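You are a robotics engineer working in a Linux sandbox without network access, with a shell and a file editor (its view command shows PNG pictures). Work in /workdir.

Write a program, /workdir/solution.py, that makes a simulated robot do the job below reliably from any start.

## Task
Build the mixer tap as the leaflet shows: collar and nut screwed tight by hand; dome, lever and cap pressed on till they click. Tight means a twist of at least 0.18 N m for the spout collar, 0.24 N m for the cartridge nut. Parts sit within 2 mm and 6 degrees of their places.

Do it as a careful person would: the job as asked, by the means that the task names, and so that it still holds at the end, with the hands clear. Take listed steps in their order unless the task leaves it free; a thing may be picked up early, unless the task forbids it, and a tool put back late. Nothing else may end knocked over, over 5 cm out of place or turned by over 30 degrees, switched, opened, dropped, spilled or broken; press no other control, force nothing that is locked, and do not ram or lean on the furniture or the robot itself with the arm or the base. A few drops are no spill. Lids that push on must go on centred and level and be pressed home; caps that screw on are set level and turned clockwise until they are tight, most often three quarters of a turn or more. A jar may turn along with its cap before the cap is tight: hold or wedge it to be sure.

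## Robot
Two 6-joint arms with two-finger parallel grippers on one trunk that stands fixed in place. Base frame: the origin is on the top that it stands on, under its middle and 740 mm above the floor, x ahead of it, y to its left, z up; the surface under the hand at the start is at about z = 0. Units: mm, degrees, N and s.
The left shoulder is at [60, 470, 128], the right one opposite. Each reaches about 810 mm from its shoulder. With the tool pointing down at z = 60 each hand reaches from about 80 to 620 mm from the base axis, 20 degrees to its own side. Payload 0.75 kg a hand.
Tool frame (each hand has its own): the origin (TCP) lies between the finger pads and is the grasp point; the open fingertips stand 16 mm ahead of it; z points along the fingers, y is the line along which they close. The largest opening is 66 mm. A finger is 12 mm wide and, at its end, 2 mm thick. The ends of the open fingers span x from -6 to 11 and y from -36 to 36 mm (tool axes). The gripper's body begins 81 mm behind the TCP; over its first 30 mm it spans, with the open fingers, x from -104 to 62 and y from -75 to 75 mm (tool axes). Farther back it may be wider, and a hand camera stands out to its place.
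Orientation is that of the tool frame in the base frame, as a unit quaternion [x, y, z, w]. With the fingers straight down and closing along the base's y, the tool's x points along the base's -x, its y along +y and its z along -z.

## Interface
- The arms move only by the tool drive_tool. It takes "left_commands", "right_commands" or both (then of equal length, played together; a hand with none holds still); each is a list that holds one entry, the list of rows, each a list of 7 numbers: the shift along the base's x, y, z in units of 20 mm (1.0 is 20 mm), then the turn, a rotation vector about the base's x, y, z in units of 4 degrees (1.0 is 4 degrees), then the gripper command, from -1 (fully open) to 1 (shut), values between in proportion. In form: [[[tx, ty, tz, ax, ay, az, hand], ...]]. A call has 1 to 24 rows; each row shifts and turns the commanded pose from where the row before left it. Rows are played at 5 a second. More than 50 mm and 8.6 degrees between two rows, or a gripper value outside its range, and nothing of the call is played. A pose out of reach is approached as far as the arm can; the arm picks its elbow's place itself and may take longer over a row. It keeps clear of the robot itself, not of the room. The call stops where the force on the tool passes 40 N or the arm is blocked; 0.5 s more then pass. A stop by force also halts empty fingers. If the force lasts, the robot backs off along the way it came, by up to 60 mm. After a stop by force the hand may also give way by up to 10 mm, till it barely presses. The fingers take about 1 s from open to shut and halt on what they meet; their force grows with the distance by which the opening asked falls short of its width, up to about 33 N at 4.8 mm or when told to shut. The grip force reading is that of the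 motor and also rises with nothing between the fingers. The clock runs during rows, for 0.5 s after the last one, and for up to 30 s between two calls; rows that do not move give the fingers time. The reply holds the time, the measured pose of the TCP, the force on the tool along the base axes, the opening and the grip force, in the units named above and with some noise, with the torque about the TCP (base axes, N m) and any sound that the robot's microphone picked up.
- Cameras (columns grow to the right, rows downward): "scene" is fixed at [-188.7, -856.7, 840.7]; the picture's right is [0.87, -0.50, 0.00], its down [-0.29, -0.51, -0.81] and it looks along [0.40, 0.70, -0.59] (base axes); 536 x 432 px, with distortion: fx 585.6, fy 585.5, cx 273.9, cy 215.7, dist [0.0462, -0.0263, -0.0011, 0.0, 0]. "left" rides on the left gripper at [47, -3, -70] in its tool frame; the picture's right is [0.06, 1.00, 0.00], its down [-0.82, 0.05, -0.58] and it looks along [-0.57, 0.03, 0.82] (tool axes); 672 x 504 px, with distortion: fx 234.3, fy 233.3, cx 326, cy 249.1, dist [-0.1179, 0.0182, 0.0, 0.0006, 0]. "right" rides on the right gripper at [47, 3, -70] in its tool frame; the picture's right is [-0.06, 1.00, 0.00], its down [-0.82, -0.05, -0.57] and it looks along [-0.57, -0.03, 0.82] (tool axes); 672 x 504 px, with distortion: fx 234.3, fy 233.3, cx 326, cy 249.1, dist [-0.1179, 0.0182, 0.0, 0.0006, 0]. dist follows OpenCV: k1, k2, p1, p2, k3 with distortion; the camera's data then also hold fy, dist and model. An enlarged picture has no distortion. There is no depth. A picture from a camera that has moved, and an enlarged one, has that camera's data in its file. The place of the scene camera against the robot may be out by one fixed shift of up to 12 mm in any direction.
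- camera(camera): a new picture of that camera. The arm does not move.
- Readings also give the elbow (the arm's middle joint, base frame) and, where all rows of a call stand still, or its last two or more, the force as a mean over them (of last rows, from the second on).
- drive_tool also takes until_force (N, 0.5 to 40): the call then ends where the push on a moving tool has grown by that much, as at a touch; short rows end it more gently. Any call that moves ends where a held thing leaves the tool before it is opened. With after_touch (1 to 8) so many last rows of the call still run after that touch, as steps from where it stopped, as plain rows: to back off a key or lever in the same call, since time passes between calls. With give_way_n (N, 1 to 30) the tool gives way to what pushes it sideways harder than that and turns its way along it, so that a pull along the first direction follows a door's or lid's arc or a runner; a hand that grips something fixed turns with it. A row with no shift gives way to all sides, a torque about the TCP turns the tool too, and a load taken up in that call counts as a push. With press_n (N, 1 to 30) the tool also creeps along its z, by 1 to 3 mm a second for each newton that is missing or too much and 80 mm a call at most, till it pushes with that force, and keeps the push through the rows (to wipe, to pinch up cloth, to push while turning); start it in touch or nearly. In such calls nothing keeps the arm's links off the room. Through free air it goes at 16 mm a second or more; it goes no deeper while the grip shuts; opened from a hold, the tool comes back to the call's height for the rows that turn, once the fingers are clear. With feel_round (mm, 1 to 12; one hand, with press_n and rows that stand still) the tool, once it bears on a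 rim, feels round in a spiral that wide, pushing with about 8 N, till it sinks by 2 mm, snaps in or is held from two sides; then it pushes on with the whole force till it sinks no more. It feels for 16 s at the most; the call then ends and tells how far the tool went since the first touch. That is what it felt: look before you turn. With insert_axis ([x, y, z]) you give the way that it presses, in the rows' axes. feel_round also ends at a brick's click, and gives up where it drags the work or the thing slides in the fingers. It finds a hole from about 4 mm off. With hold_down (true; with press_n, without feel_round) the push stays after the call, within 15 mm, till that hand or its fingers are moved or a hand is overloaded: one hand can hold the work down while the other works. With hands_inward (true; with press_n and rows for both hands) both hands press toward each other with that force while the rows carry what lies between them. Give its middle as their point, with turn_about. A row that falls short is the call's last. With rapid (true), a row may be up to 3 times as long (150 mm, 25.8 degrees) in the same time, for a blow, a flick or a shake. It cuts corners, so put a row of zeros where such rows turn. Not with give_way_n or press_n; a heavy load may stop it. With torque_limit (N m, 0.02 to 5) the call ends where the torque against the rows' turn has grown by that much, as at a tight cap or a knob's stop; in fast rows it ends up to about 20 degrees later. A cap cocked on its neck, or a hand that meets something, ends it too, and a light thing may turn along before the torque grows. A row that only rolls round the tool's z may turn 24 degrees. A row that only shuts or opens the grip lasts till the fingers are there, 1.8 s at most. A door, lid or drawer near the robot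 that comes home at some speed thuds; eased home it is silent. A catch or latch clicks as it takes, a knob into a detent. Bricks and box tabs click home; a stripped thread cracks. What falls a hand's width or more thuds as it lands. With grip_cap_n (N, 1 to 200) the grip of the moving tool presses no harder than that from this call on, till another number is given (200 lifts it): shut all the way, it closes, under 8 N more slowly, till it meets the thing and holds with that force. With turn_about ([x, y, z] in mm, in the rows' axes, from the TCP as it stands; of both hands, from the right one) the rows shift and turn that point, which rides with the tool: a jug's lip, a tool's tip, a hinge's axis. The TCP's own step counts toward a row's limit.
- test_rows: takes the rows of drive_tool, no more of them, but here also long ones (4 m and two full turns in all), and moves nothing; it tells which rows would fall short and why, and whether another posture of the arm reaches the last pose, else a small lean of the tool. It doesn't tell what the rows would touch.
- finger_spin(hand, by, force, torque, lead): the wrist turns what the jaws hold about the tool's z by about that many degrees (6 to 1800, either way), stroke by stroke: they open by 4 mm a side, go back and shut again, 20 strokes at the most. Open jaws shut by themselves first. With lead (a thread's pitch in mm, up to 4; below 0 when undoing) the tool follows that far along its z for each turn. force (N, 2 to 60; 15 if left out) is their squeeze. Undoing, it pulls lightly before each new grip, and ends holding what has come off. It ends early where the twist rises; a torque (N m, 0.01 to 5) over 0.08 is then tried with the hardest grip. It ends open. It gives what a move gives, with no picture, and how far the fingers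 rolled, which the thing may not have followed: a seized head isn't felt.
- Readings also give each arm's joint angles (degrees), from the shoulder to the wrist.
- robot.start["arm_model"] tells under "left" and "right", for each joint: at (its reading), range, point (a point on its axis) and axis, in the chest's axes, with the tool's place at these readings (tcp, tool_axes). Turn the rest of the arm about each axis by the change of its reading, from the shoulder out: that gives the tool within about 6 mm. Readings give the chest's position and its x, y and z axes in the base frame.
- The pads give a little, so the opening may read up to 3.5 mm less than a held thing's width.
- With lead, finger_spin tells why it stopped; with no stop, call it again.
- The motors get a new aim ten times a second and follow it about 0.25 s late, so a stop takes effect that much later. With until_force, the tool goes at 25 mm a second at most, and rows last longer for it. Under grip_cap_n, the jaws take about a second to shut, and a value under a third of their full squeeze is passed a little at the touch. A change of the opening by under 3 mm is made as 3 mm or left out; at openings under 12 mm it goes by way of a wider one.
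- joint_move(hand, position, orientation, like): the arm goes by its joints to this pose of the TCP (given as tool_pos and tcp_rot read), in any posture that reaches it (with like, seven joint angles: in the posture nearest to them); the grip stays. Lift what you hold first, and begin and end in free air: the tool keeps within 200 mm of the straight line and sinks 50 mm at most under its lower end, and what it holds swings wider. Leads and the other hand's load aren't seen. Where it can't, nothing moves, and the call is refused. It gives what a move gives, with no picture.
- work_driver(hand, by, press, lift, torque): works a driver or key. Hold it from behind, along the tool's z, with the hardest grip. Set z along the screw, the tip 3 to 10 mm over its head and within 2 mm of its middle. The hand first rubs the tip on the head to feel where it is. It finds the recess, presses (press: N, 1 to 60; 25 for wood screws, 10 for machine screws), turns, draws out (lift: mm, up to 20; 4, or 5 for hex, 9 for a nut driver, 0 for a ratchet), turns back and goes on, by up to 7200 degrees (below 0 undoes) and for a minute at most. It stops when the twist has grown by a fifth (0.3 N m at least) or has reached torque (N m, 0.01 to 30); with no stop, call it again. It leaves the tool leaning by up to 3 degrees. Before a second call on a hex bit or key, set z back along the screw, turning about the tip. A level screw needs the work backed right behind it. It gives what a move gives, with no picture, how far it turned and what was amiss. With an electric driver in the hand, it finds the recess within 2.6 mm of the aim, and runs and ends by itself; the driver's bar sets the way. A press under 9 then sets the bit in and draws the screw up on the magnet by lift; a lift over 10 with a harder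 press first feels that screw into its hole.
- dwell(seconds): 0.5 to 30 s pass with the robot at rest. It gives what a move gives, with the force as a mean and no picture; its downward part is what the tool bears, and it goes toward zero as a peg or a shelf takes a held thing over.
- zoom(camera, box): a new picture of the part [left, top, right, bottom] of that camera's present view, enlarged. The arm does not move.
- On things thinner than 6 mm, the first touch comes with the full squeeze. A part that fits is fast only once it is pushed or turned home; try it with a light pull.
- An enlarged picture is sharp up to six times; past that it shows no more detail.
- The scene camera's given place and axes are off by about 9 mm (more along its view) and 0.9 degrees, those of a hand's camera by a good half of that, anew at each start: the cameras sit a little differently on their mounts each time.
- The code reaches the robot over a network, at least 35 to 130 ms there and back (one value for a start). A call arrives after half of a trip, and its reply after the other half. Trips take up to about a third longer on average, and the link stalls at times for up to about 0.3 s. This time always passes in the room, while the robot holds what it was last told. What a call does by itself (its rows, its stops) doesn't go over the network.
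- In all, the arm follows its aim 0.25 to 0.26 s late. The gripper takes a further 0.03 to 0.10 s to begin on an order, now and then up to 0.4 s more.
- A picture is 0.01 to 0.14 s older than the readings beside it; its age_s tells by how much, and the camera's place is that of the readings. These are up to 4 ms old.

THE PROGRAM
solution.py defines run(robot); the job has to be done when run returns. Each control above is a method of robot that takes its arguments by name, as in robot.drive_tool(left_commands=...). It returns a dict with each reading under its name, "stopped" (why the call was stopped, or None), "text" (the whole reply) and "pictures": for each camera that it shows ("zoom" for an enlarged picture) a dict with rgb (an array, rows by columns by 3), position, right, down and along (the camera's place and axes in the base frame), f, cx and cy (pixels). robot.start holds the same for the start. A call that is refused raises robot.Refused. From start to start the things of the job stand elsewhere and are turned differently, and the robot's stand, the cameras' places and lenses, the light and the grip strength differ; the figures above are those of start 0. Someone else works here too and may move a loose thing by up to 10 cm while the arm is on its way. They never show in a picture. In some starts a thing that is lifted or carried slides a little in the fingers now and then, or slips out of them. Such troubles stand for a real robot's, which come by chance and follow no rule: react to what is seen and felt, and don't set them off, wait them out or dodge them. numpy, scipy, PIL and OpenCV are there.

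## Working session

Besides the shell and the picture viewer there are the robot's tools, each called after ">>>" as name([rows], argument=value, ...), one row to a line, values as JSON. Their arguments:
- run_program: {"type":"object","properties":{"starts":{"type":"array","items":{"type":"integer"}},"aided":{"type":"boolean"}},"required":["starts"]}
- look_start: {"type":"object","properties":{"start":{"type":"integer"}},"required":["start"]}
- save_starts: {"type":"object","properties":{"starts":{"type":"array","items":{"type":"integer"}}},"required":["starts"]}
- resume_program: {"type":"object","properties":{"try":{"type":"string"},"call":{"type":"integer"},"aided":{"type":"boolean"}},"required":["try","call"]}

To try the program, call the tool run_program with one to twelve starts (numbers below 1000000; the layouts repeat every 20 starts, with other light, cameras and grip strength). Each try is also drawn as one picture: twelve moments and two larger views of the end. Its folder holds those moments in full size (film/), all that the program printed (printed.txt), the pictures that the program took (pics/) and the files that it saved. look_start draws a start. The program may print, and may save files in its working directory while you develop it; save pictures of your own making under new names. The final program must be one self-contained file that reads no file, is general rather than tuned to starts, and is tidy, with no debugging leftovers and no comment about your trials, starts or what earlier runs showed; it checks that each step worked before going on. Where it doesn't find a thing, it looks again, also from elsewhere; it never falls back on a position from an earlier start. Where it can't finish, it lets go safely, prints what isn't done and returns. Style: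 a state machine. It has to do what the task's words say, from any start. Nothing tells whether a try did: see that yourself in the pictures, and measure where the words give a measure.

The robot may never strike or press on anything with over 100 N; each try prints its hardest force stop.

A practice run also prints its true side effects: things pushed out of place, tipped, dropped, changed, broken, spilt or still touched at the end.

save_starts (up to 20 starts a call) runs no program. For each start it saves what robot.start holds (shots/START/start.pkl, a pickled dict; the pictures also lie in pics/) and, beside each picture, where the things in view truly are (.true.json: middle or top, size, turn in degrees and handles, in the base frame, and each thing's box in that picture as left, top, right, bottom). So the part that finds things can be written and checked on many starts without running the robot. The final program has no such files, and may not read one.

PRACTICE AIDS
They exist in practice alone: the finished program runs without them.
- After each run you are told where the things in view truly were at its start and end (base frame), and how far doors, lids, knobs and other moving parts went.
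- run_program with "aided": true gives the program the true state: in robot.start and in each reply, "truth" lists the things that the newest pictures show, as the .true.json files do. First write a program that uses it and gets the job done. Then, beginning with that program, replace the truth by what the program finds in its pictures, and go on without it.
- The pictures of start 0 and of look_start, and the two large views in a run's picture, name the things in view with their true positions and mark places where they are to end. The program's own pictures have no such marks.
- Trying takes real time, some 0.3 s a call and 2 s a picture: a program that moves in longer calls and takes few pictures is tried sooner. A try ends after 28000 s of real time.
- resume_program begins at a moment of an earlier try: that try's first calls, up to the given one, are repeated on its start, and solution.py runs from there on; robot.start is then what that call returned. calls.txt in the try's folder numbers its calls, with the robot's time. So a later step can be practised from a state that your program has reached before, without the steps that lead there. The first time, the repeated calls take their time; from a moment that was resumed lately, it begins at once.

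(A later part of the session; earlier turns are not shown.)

View /workdir/v/scene0.png

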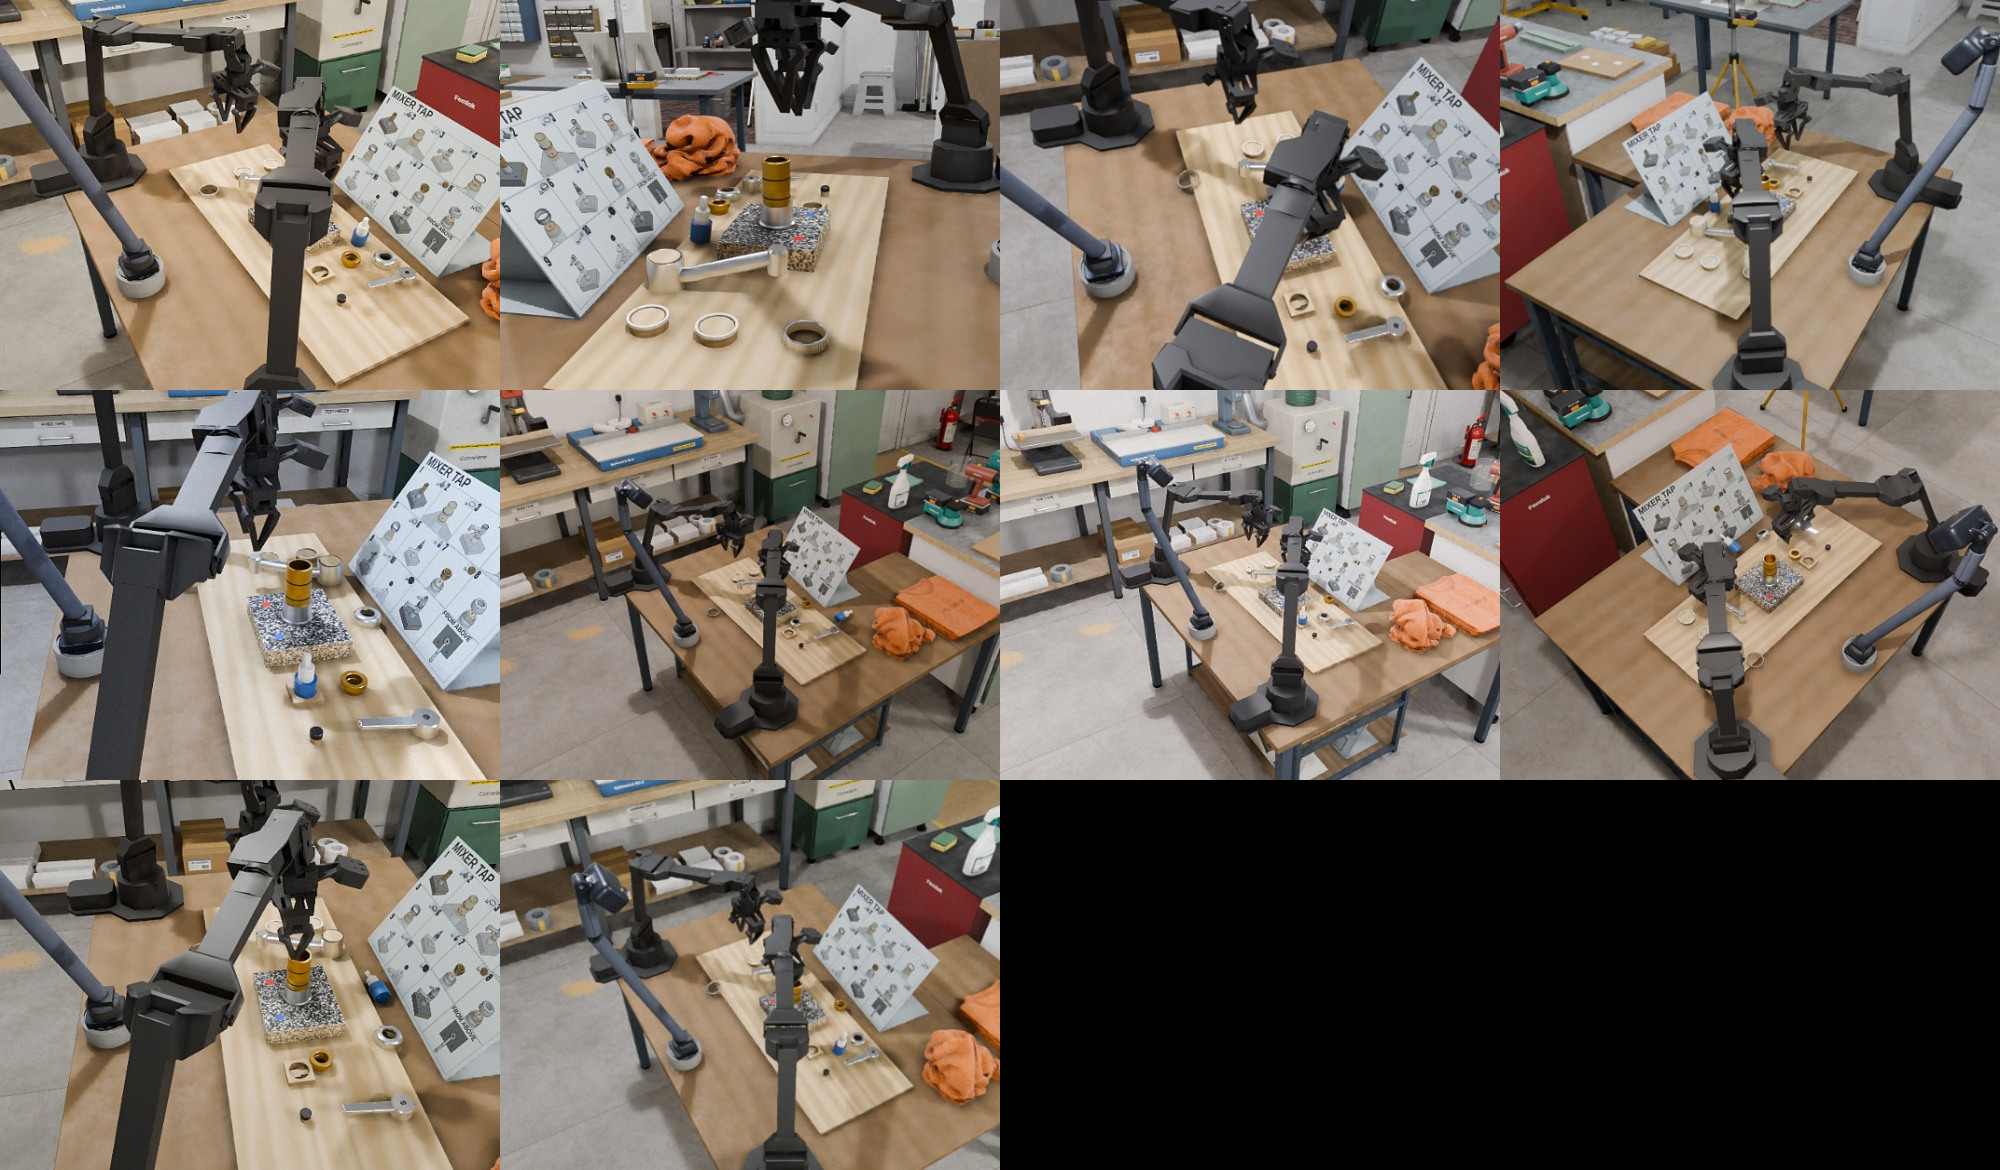

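View /workdir/v/right0.png

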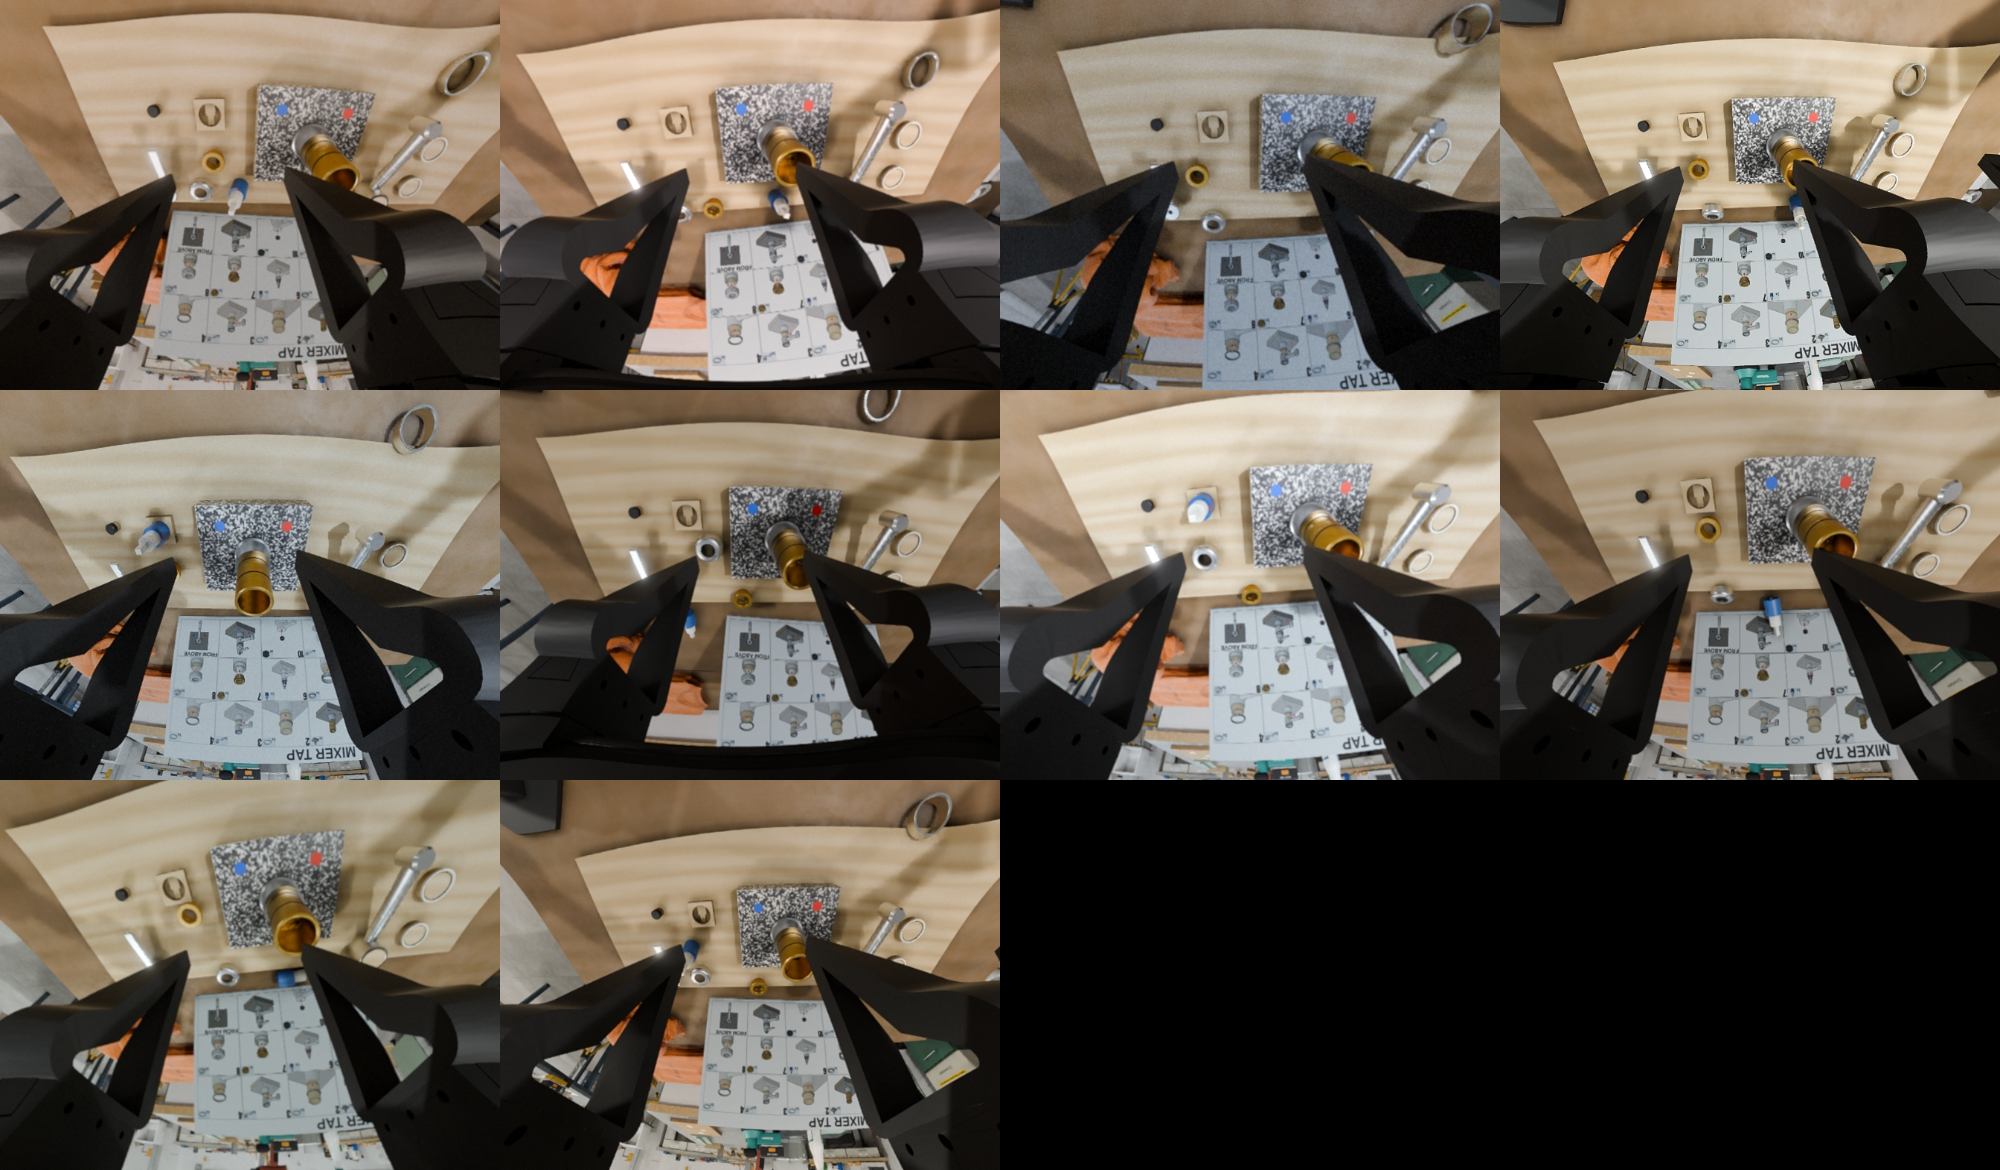

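```bash
cd /workdir; cat > solution.py <<'EOF'
import numpy as np, cv2
from scipy.spatial.transform import Rotation as Rot
def save(name,p):
    cv2.imwrite(name+'.png',p['rgb'][:,:,::-1])
def run(robot):
    r=robot.start
    print([m for m in dir(robot) if not m.startswith('_')])
    # leaflet via right camera
    r=robot.zoom(camera='right',box=[190,260,490,485]); print(r['text']); print(r.keys()); 
    for k,p in r['pictures'].items(): print(k,{a:(b if a!='rgb' else b.shape) for a,b in p.items()})
    r=robot.drive_tool(right_commands=[[[1.5,0.5,0.5,0,-2,0,-1]]*4])
    print(r['text']); print(r.keys(), r['pictures'].keys())
    r=robot.camera(camera='right'); print(r['text'])
    r=robot.zoom(camera='right',box=[170,130,500,378])
    r=robot.zoom(camera='scene',box=[370,90,536,310])
EOF
```

```text
(no output)
```

>>> run_program(starts=[0], aided=true)

```text
start 0: the program ran to its end; ended at 2 s after 5 calls; force stops 0; side effects: none; picture: runs/002_start0/film.png
truly, at the start (base frame, mm): slide ring middle [470.0, 255.0, 27.0], turned 180.0 degrees; tap spout middle [416.0, 155.0, 52.0], turned -90.0 degrees; slide ring middle [380.0, 255.0, 27.0], turned 180.0 degrees; tap cartridge middle [479.0, -133.0, 54.0], turned 5.0 degrees; spout collar middle [261.0, 224.0, 19.0], turned 115.0 degrees; cartridge nut middle [420.0, -175.0, 23.0], turned -90.0 degrees; dome cover middle [488.0, -208.0, 22.0], turned -101.0 degrees; tap lever middle [447.0, -275.0, 32.0], turned -90.0 degrees; lever cap middle [330.0, -265.0, 26.0], turned -90.0 degrees; tap body middle [370.0, -15.0, 87.0], turned -90.0 degrees; tap parts board middle [370.0, -15.0, 31.0], turned -90.0 degrees; mixer tap leaflet middle [672.0, -90.0, 133.0], turned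 -93.0 degrees
truly, at the end (base frame, mm): slide ring middle [470.0, 255.0, 27.0], turned 180.0 degrees; tap spout middle [416.0, 155.0, 52.0], turned -90.0 degrees; slide ring middle [380.0, 255.0, 27.0], turned 180.0 degrees; tap cartridge middle [479.0, -133.0, 54.0], turned 5.0 degrees; spout collar middle [261.0, 224.0, 19.0], turned 115.0 degrees; cartridge nut middle [420.0, -175.0, 23.0], turned -90.0 degrees; dome cover middle [488.0, -208.0, 22.0], turned -101.0 degrees; tap lever middle [447.0, -275.0, 32.0], turned -90.0 degrees; lever cap middle [330.0, -265.0, 26.0], turned -90.0 degrees; tap body middle [370.0, -15.0, 87.0], turned -90.0 degrees; tap parts board middle [370.0, -15.0, 31.0], turned -90.0 degrees; mixer tap leaflet middle [672.0, -90.0, 133.0], turned -93.0 degrees
['Refused', 'start']
1.84 times; it has an f, cx and cy of its own
dict_keys(['stopped', 'text', '1.84 times; it has an f, cx and cy of its own', 'truth', 'pictures'])
zoom {'position': array([ 279.8, -130.2,  313.8]), 'right': array([ 0.0549,  0.9984, -0.0136]), 'down': array([ 0.8227, -0.0376,  0.5673]), 'along': array([ 0.5659, -0.0424, -0.8234]), 'f': 431.6, 'cx': 303.7, 'cy': -20.3, 'age_s': 0.091, 'rgb': (506, 672, 3)}
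time_s: 1.6
left_tool_pos: [309.8, 169.5, 243.9]
left_tcp_rot: [0.002, 1.0, 0.006, -0.005]
left_contact_force: [-0.2, -0.5, 1.1]
left_wrist_torque: [0.0, -0.05, 0.01]
left_opening: 65.9
left_grasp_force: 0.0
left_joint angles: [50.2, 6.8, 0.0, 78.5, 0.0, 95.6, 50.0]
left_elbow: [121.1, 397.1, 419.0]
right_tool_pos: [445.4, -96.5, 282.3]
right_tcp_rot: [-0.002, 0.964, -0.007, 0.266]
right_contact_force: [-2.6, -4.3, -2.0]
right_wrist_torque: [-0.03, 0.1, -0.05]
right_opening: 65.9
right_grasp_force: 0.0
right_joint angles: [53.0, 25.1, 0.0, 49.5, -24.6, 86.5, 50.1]
right_elbow: [169.0, -324.8, 374.0]
right joints allow a turn about the tool's z of: [120.0, -220.0]
chest position: [-0.0, -0.1, 128.2]
chest axes: [[1.0, 0.0, 0.0], [0.0, 1.0, 0.0], [0.0, 0.0, 1.0]]
dict_keys(['stopped', 'text', 'time_s', 'left_tool_pos', 'left_tcp_rot', 'left_contact_force', 'left_wrist_torque', 'left_opening', 'left_grasp_force', 'left_joint angles', 'left_elbow', 'right_tool_pos', 'right_tcp_rot', 'right_contact_force', 'right_wrist_torque', 'right_opening', 'right_grasp_force', 'right_joint angles', 'right_elbow', "right joints allow a turn about the tool's z of", 'chest position', 'chest axes', 'truth', 'pictures']) dict_keys([])
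taken
```

```bash
cd /workdir; ls -R runs; cat runs/002_start0/calls.txt
```

```text
runs:
002_start0

runs/002_start0:
calls.txt
film
film.png
pics
printed.txt
solution.py

runs/002_start0/film:
00_0s.png
01_0s.png
02_0s.png
03_0s.png
04_0s.png
05_0s.png
06_2s.png
07_2s.png
08_2s.png
09_2s.png
10_2s.png
11_2s.png

runs/002_start0/pics:
000_left.json
000_left.png
000_right.json
000_right.png
000_scene.json
000_scene.png
001_zoom.json
001_zoom.png
003_right.json
003_right.png
004_zoom.json
004_zoom.png
005_zoom.json
005_zoom.png
1 0.1 s zoom
2 1.6 s drive_tool
3 1.6 s camera
4 1.7 s zoom
5 1.8 s zoom
```

```bash
cd /workdir; python3 -c "
import cv2,numpy as np
a=cv2.imread('runs/002_start0/pics/001_zoom.png')[::-1,::-1]
b=cv2.imread('runs/002_start0/pics/004_zoom.png')[::-1,::-1]
c=cv2.imread('runs/002_start0/pics/003_right.png')[::-1,::-1]
d=cv2.imread('runs/002_start0/pics/005_zoom.png')
print(a.shape,b.shape,c.shape,d.shape)
f=lambda i:cv2.resize(i,(672,504))
cv2.imwrite('v/a.png',np.vstack([np.hstack([f(a),f(b)]),np.hstack([f(c),f(d)])]))"
```

```text
(506, 672, 3) (506, 672, 3) (504, 672, 3) (434, 536, 3)
```

View /workdir/v/a.png

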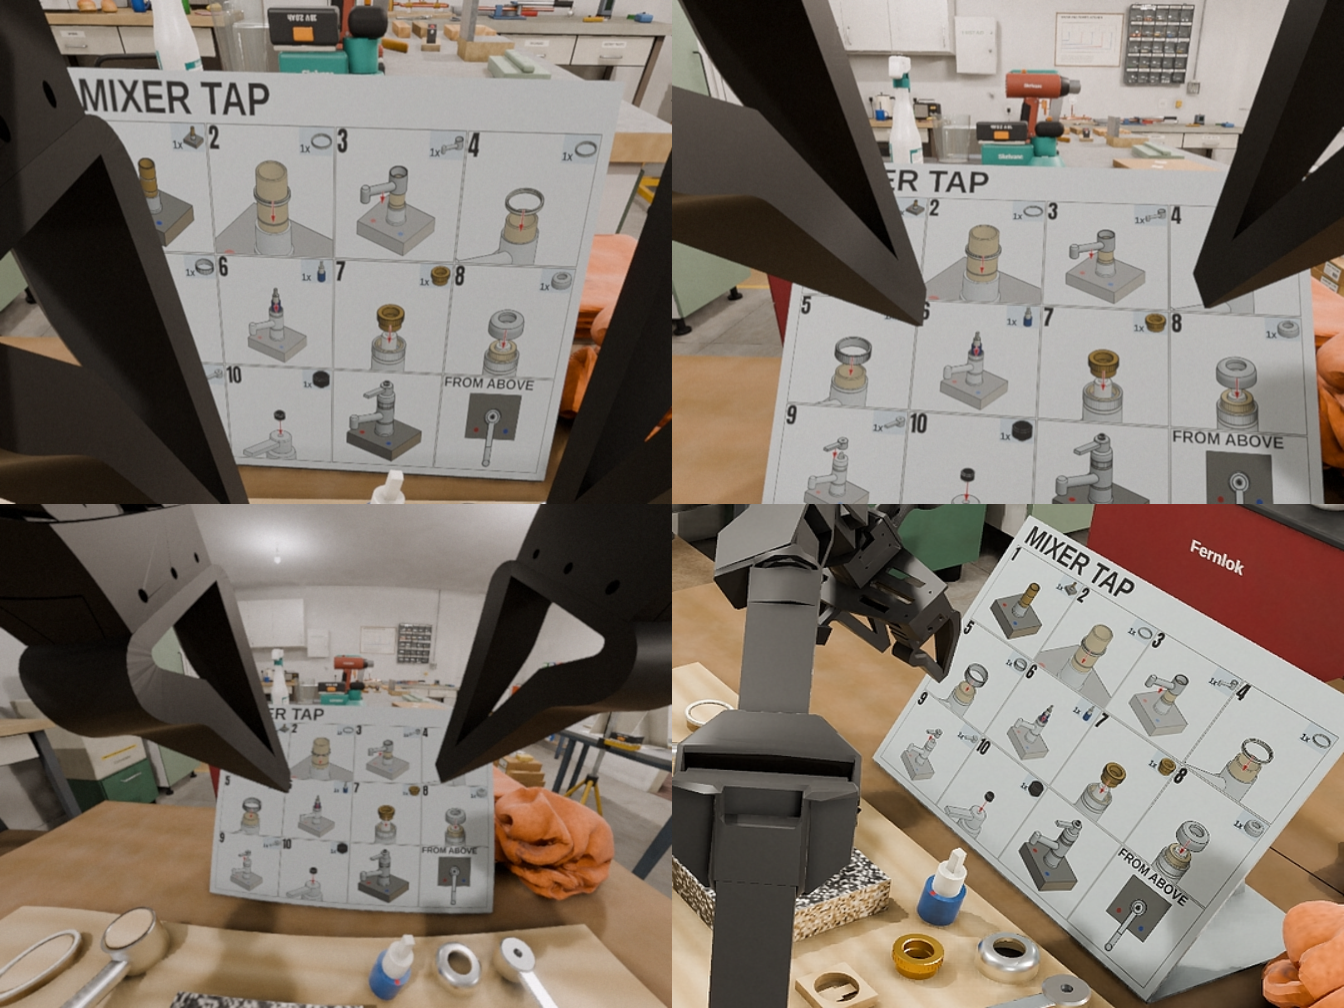

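```bash
cd /workdir; cat > lib0.py <<'EOF'
import numpy as np, cv2
from scipy.spatial.transform import Rotation as Rot
def proj(p,X):
    X=np.atleast_2d(X)-p['position']
    x=X@p['right']/(X@p['along']); y=X@p['down']/(X@p['along'])
    if 'dist' in p:
        k1,k2,p1,p2,k3=p['dist']; r2=x*x+y*y; g=1+k1*r2+k2*r2*r2+k3*r2**3
        x,y=x*g+2*p1*x*y+p2*(r2+2*x*x), y*g+p1*(r2+2*y*y)+2*p2*x*y
    return np.c_[p['f']*x+p['cx'],p.get('fy',p['f'])*y+p['cy']]
class A:
    def __init__(s,robot): s.r=robot; s.last=robot.start; s.grip={'left':-1,'right':-1}
    def pose(s,h): return np.array(s.last[h+'_tool_pos']),Rot.from_quat(s.last[h+'_tcp_rot'])
    def go(s,h,P,R=None,g=None,step=25,**kw):
        p,r=s.pose(h)
        if R is None: R=r
        if g is not None: s.grip[h]=g
        d=np.array(P)-p; w=(R*r.inv()).as_rotvec(degrees=True)
        n=int(max(1,np.ceil(np.linalg.norm(d)/step),np.ceil(np.linalg.norm(w)/8)))
        rows=[list(d/n/20)+list(w/n/4)+[s.grip[h]]]*n
        for i in range(0,n,24):
            s.last=s.r.drive_tool(**{h+'_commands':[rows[i:i+24]]},**kw)
        return s.last
    def look(s,cam,X,half,p=None):
        if p is None: p=s.r.camera(camera=cam)['pictures'][cam]
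        u,v=proj(p,X)[0]; H,W=p['rgb'].shape[:2]
        hw=half*p['f']/np.linalg.norm(np.array(X)-p['position']); hh=hw*H/W
        return s.r.zoom(camera=cam,box=[int(max(0,u-hw)),int(max(0,v-hh)),int(min(W,u+hw)),int(min(H,v+hh))])['pictures']['zoom']
DOWN=Rot.from_quat([0,1,0,0])
def ori(yaw=0,pitch=0): return Rot.from_euler('z',yaw,degrees=True)*Rot.from_euler('y',pitch,degrees=True)*DOWN
EOF
cat lib0.py > solution.py; cat >> solution.py <<'EOF'
def run(robot):
    a=A(robot)
    a.go('right',[510,-90,270],ori(0,-50))
    p=robot.camera(camera='right')['pictures']['right']
    H,W=p['rgb'].shape[:2]
    a.go('right',[510,-90,330],ori(0,-35))
    p=robot.camera(camera='right')['pictures']['right']
    # panel centres
    for j in range(3):
        for i in range(4):
            y=-90+(1.5-i)*100; z=[200,125,45][j]; x=[690,650,610][j]
            a.look('right',[x,y,z],65,p)
EOF
```

```text
(no output)
```

>>> run_program(starts=[0])

```text
start 0: the program ran to its end; ended at 5 s after 16 calls; force stops 0; side effects: none; picture: runs/003_start0/film.png
truly, at the start (base frame, mm): slide ring middle [470.0, 255.0, 27.0], turned 180.0 degrees; tap spout middle [416.0, 155.0, 52.0], turned -90.0 degrees; slide ring middle [380.0, 255.0, 27.0], turned 180.0 degrees; tap cartridge middle [479.0, -133.0, 54.0], turned 5.0 degrees; spout collar middle [261.0, 224.0, 19.0], turned 115.0 degrees; cartridge nut middle [420.0, -175.0, 23.0], turned -90.0 degrees; dome cover middle [488.0, -208.0, 22.0], turned -101.0 degrees; tap lever middle [447.0, -275.0, 32.0], turned -90.0 degrees; lever cap middle [330.0, -265.0, 26.0], turned -90.0 degrees; tap body middle [370.0, -15.0, 87.0], turned -90.0 degrees; tap parts board middle [370.0, -15.0, 31.0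], turned -90.0 degrees; mixer tap leaflet middle [672.0, -90.0, 133.0], turned -93.0 degrees
truly, at the end (base frame, mm): slide ring middle [470.0, 255.0, 27.0], turned 180.0 degrees; tap spout middle [416.0, 155.0, 52.0], turned -90.0 degrees; slide ring middle [380.0, 255.0, 27.0], turned 180.0 degrees; tap cartridge middle [479.0, -133.0, 54.0], turned 5.0 degrees; spout collar middle [261.0, 224.0, 19.0], turned 115.0 degrees; cartridge nut middle [420.0, -175.0, 23.0], turned -90.0 degrees; dome cover middle [488.0, -208.0, 22.0], turned -101.0 degrees; tap lever middle [447.0, -275.0, 32.0], turned -90.0 degrees; lever cap middle [330.0, -265.0, 26.0], turned -90.0 degrees; tap body middle [370.0, -15.0, 87.0], turned -90.0 degrees; mixer tap leaflet middle [672.0, -90.0, 133.0], turned -93.0 degrees; tap parts board middle [370.0, -15.0, 31.0], turned -90.0 degrees
```

```bash
cd /workdir; cat > mont.py <<'EOF'
import sys,cv2,numpy as np,glob
# usage: mont.py out cols width flip files...
out,cols,w,flip=sys.argv[1],int(sys.argv[2]),int(sys.argv[3]),int(sys.argv[4])
ims=[]
for f in sys.argv[5:]:
    i=cv2.imread(f)
    if flip: i=i[::-1,::-1]
    i=cv2.resize(i,(w,w*3//4),interpolation=cv2.INTER_AREA if i.shape[1]>w else cv2.INTER_CUBIC).copy()
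    cv2.putText(i,f.split('/')[-1][:-4],(4,14),0,0.45,(0,0,255),1)
    ims.append(i)
while len(ims)%cols: ims.append(np.zeros_like(ims[0]))
cv2.imwrite(out,np.vstack([np.hstack(ims[i:i+cols]) for i in range(0,len(ims),cols)]))
EOF
python3 mont.py v/a.png 4 500 1 runs/003_start0/pics/*zoom.png
```

```text
(no output)
```

View /workdir/v/a.png

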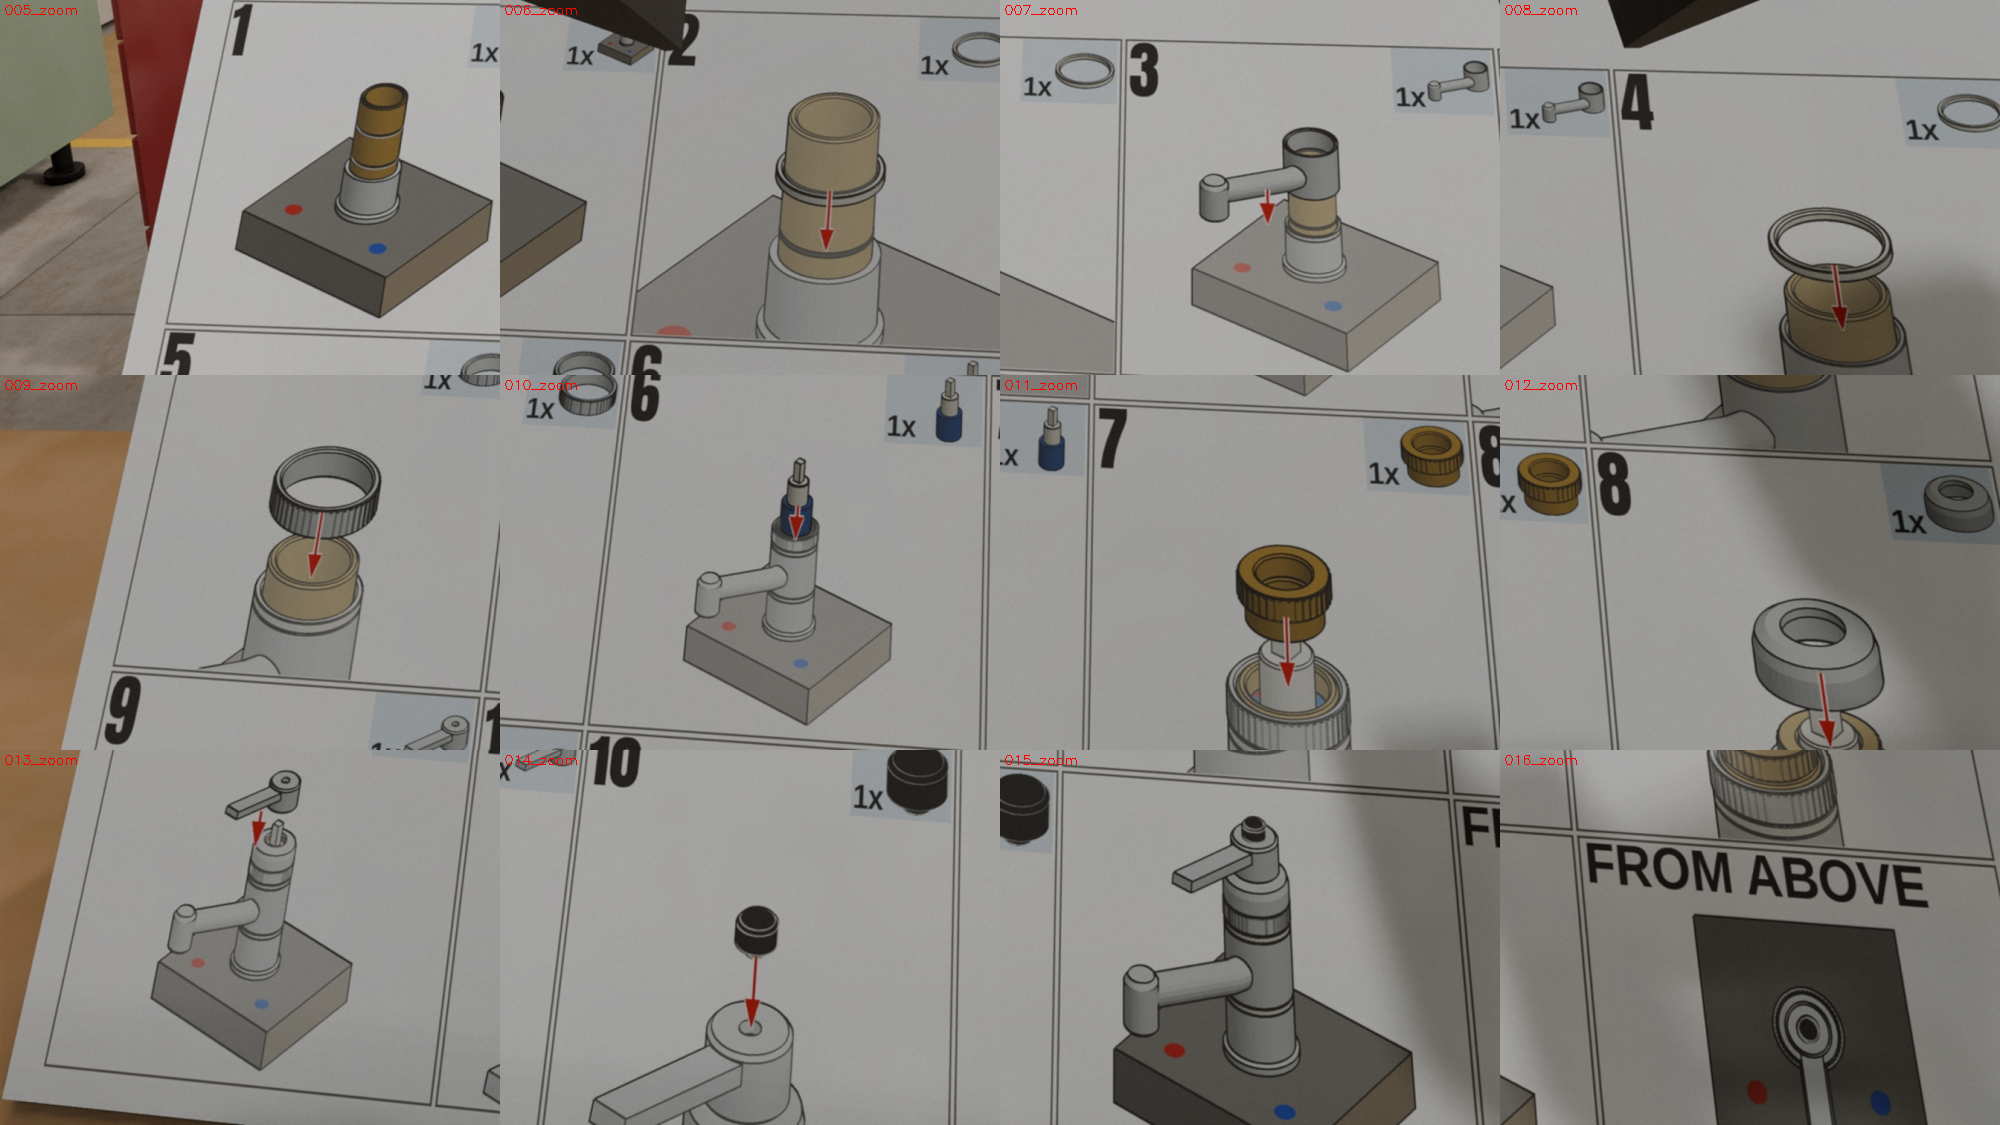

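```bash
cd /workdir; cat lib0.py > solution.py; cat >> solution.py <<'EOF'
def run(robot):
    a=A(robot)
    # right camera straight over the body, looking down
    a.go('left',[330,260,245])
    a.go('right',[415,-15,240],ori(0,0))
    a.look('right',[370,-15,140],45)
    a.go('right',[400,-200,150],ori(0,0))
    p=robot.camera(camera='right')['pictures']['right']
    for X,h in [([479,-133,54],70),([420,-175,23],40),([488,-208,22],40),([447,-275,32],85),([330,-265,26],30),([340,-175,20],45)]:
        a.look('right',X,h,p)
    a.go('right',[380,-200,150],ori(0,0))
    a.go('right',[360,-230,90],ori(0,-45))
    p=robot.camera(camera='right')['pictures']['right']
    for X,h in [([479,-133,54],70),([420,-175,23],40),([488,-208,22],40),([447,-275,32],85),([330,-265,26],30),([370,-15,100],110)]:
        a.look('right',X,h,p)
    a.go('left',[340,220,150],ori(0,0))
    p=robot.camera(camera='left')['pictures']['left']
    for X,h in [([261,224,19],45),([380,255,27],45),([416,155,52],130),([490,155,52],50),([370,-15,100],110)]:
        a.look('left',X,h,p)
EOF
```

```text
(no output)
```

>>> run_program(starts=[0])

```text
start 0: the program crashed; ended at 9 s after 21 calls; force stops 0; side effects: none; picture: runs/004_start0/film.png
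truly, at the start (base frame, mm): slide ring middle [470.0, 255.0, 27.0], turned 180.0 degrees; tap spout middle [416.0, 155.0, 52.0], turned -90.0 degrees; slide ring middle [380.0, 255.0, 27.0], turned 180.0 degrees; tap cartridge middle [479.0, -133.0, 54.0], turned 5.0 degrees; spout collar middle [261.0, 224.0, 19.0], turned 115.0 degrees; cartridge nut middle [420.0, -175.0, 23.0], turned -90.0 degrees; dome cover middle [488.0, -208.0, 22.0], turned -101.0 degrees; tap lever middle [447.0, -275.0, 32.0], turned -90.0 degrees; lever cap middle [330.0, -265.0, 26.0], turned -90.0 degrees; tap body middle [370.0, -15.0, 87.0], turned -90.0 degrees; tap parts board middle [370.0, -15.0, 31.0], turned -90.0 degrees; mixer tap leaflet middle [672.0, -90.0, 133.0], turned -93.0 degrees
truly, at the end (base frame, mm): slide ring middle [470.0, 255.0, 27.0], turned 180.0 degrees; tap spout middle [416.0, 155.0, 52.0], turned -90.0 degrees; slide ring middle [380.0, 255.0, 27.0], turned 180.0 degrees; tap cartridge middle [479.0, -133.0, 54.0], turned 5.0 degrees; spout collar middle [261.0, 224.0, 19.0], turned 115.0 degrees; cartridge nut middle [420.0, -175.0, 23.0], turned -90.0 degrees; dome cover middle [488.0, -208.0, 22.0], turned -101.0 degrees; tap lever middle [447.0, -275.0, 32.0], turned -90.0 degrees; lever cap middle [330.0, -265.0, 26.0], turned -90.0 degrees; tap body middle [370.0, -15.0, 87.0], turned -90.0 degrees; tap parts board middle [370.0, -15.0, 31.0], turned -90.0 degrees; mixer tap leaflet middle [672.0, -90.0, 133.0], turned -93.0 degrees; orange t-shirt middle [672.0, -434.0, 44.0], its own corners (two of the hem, then the upper outer ends) [[680.0, -527.0, 3.0], [654.0, -423.0, 2.0], [801.0, -514.0, 12.0], [613.0, -502.0, 1.0]], the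 middle of its top edge [704.0, -323.0, 5.0], 12% lying open
Traceback (most recent call last):
  File "solution.py", line 44, in run
    a.look('right',X,h,p)
    ~~~~~~^^^^^^^^^^^^^^^
  File "solution.py", line 27, in look
    return s.r.zoom(camera=cam,box=[int(max(0,u-hw)),int(max(0,v-hh)),int(min(W,u+hw)),int(min(H,v+hh))])['pictures']['zoom']
           ~~~~~~~~^^^^^^^^^^^^^^^^^^^^^^^^^^^^^^^^^^^^^^^^^^^^^^^^^^^^^^^^^^^^^^^^^^^^^^^^^^^^^^^^^^^^^^
Refused: 770 is not a number from 0 to 672
```

```bash
cd /workdir; python3 mont.py v/a.png 4 500 1 $(ls runs/004_start0/pics/*zoom.png | head -12);  python3 mont.py v/b.png 3 660 1 $(ls runs/004_start0/pics/*zoom.png | tail -6)
```

```text
(no output)
```

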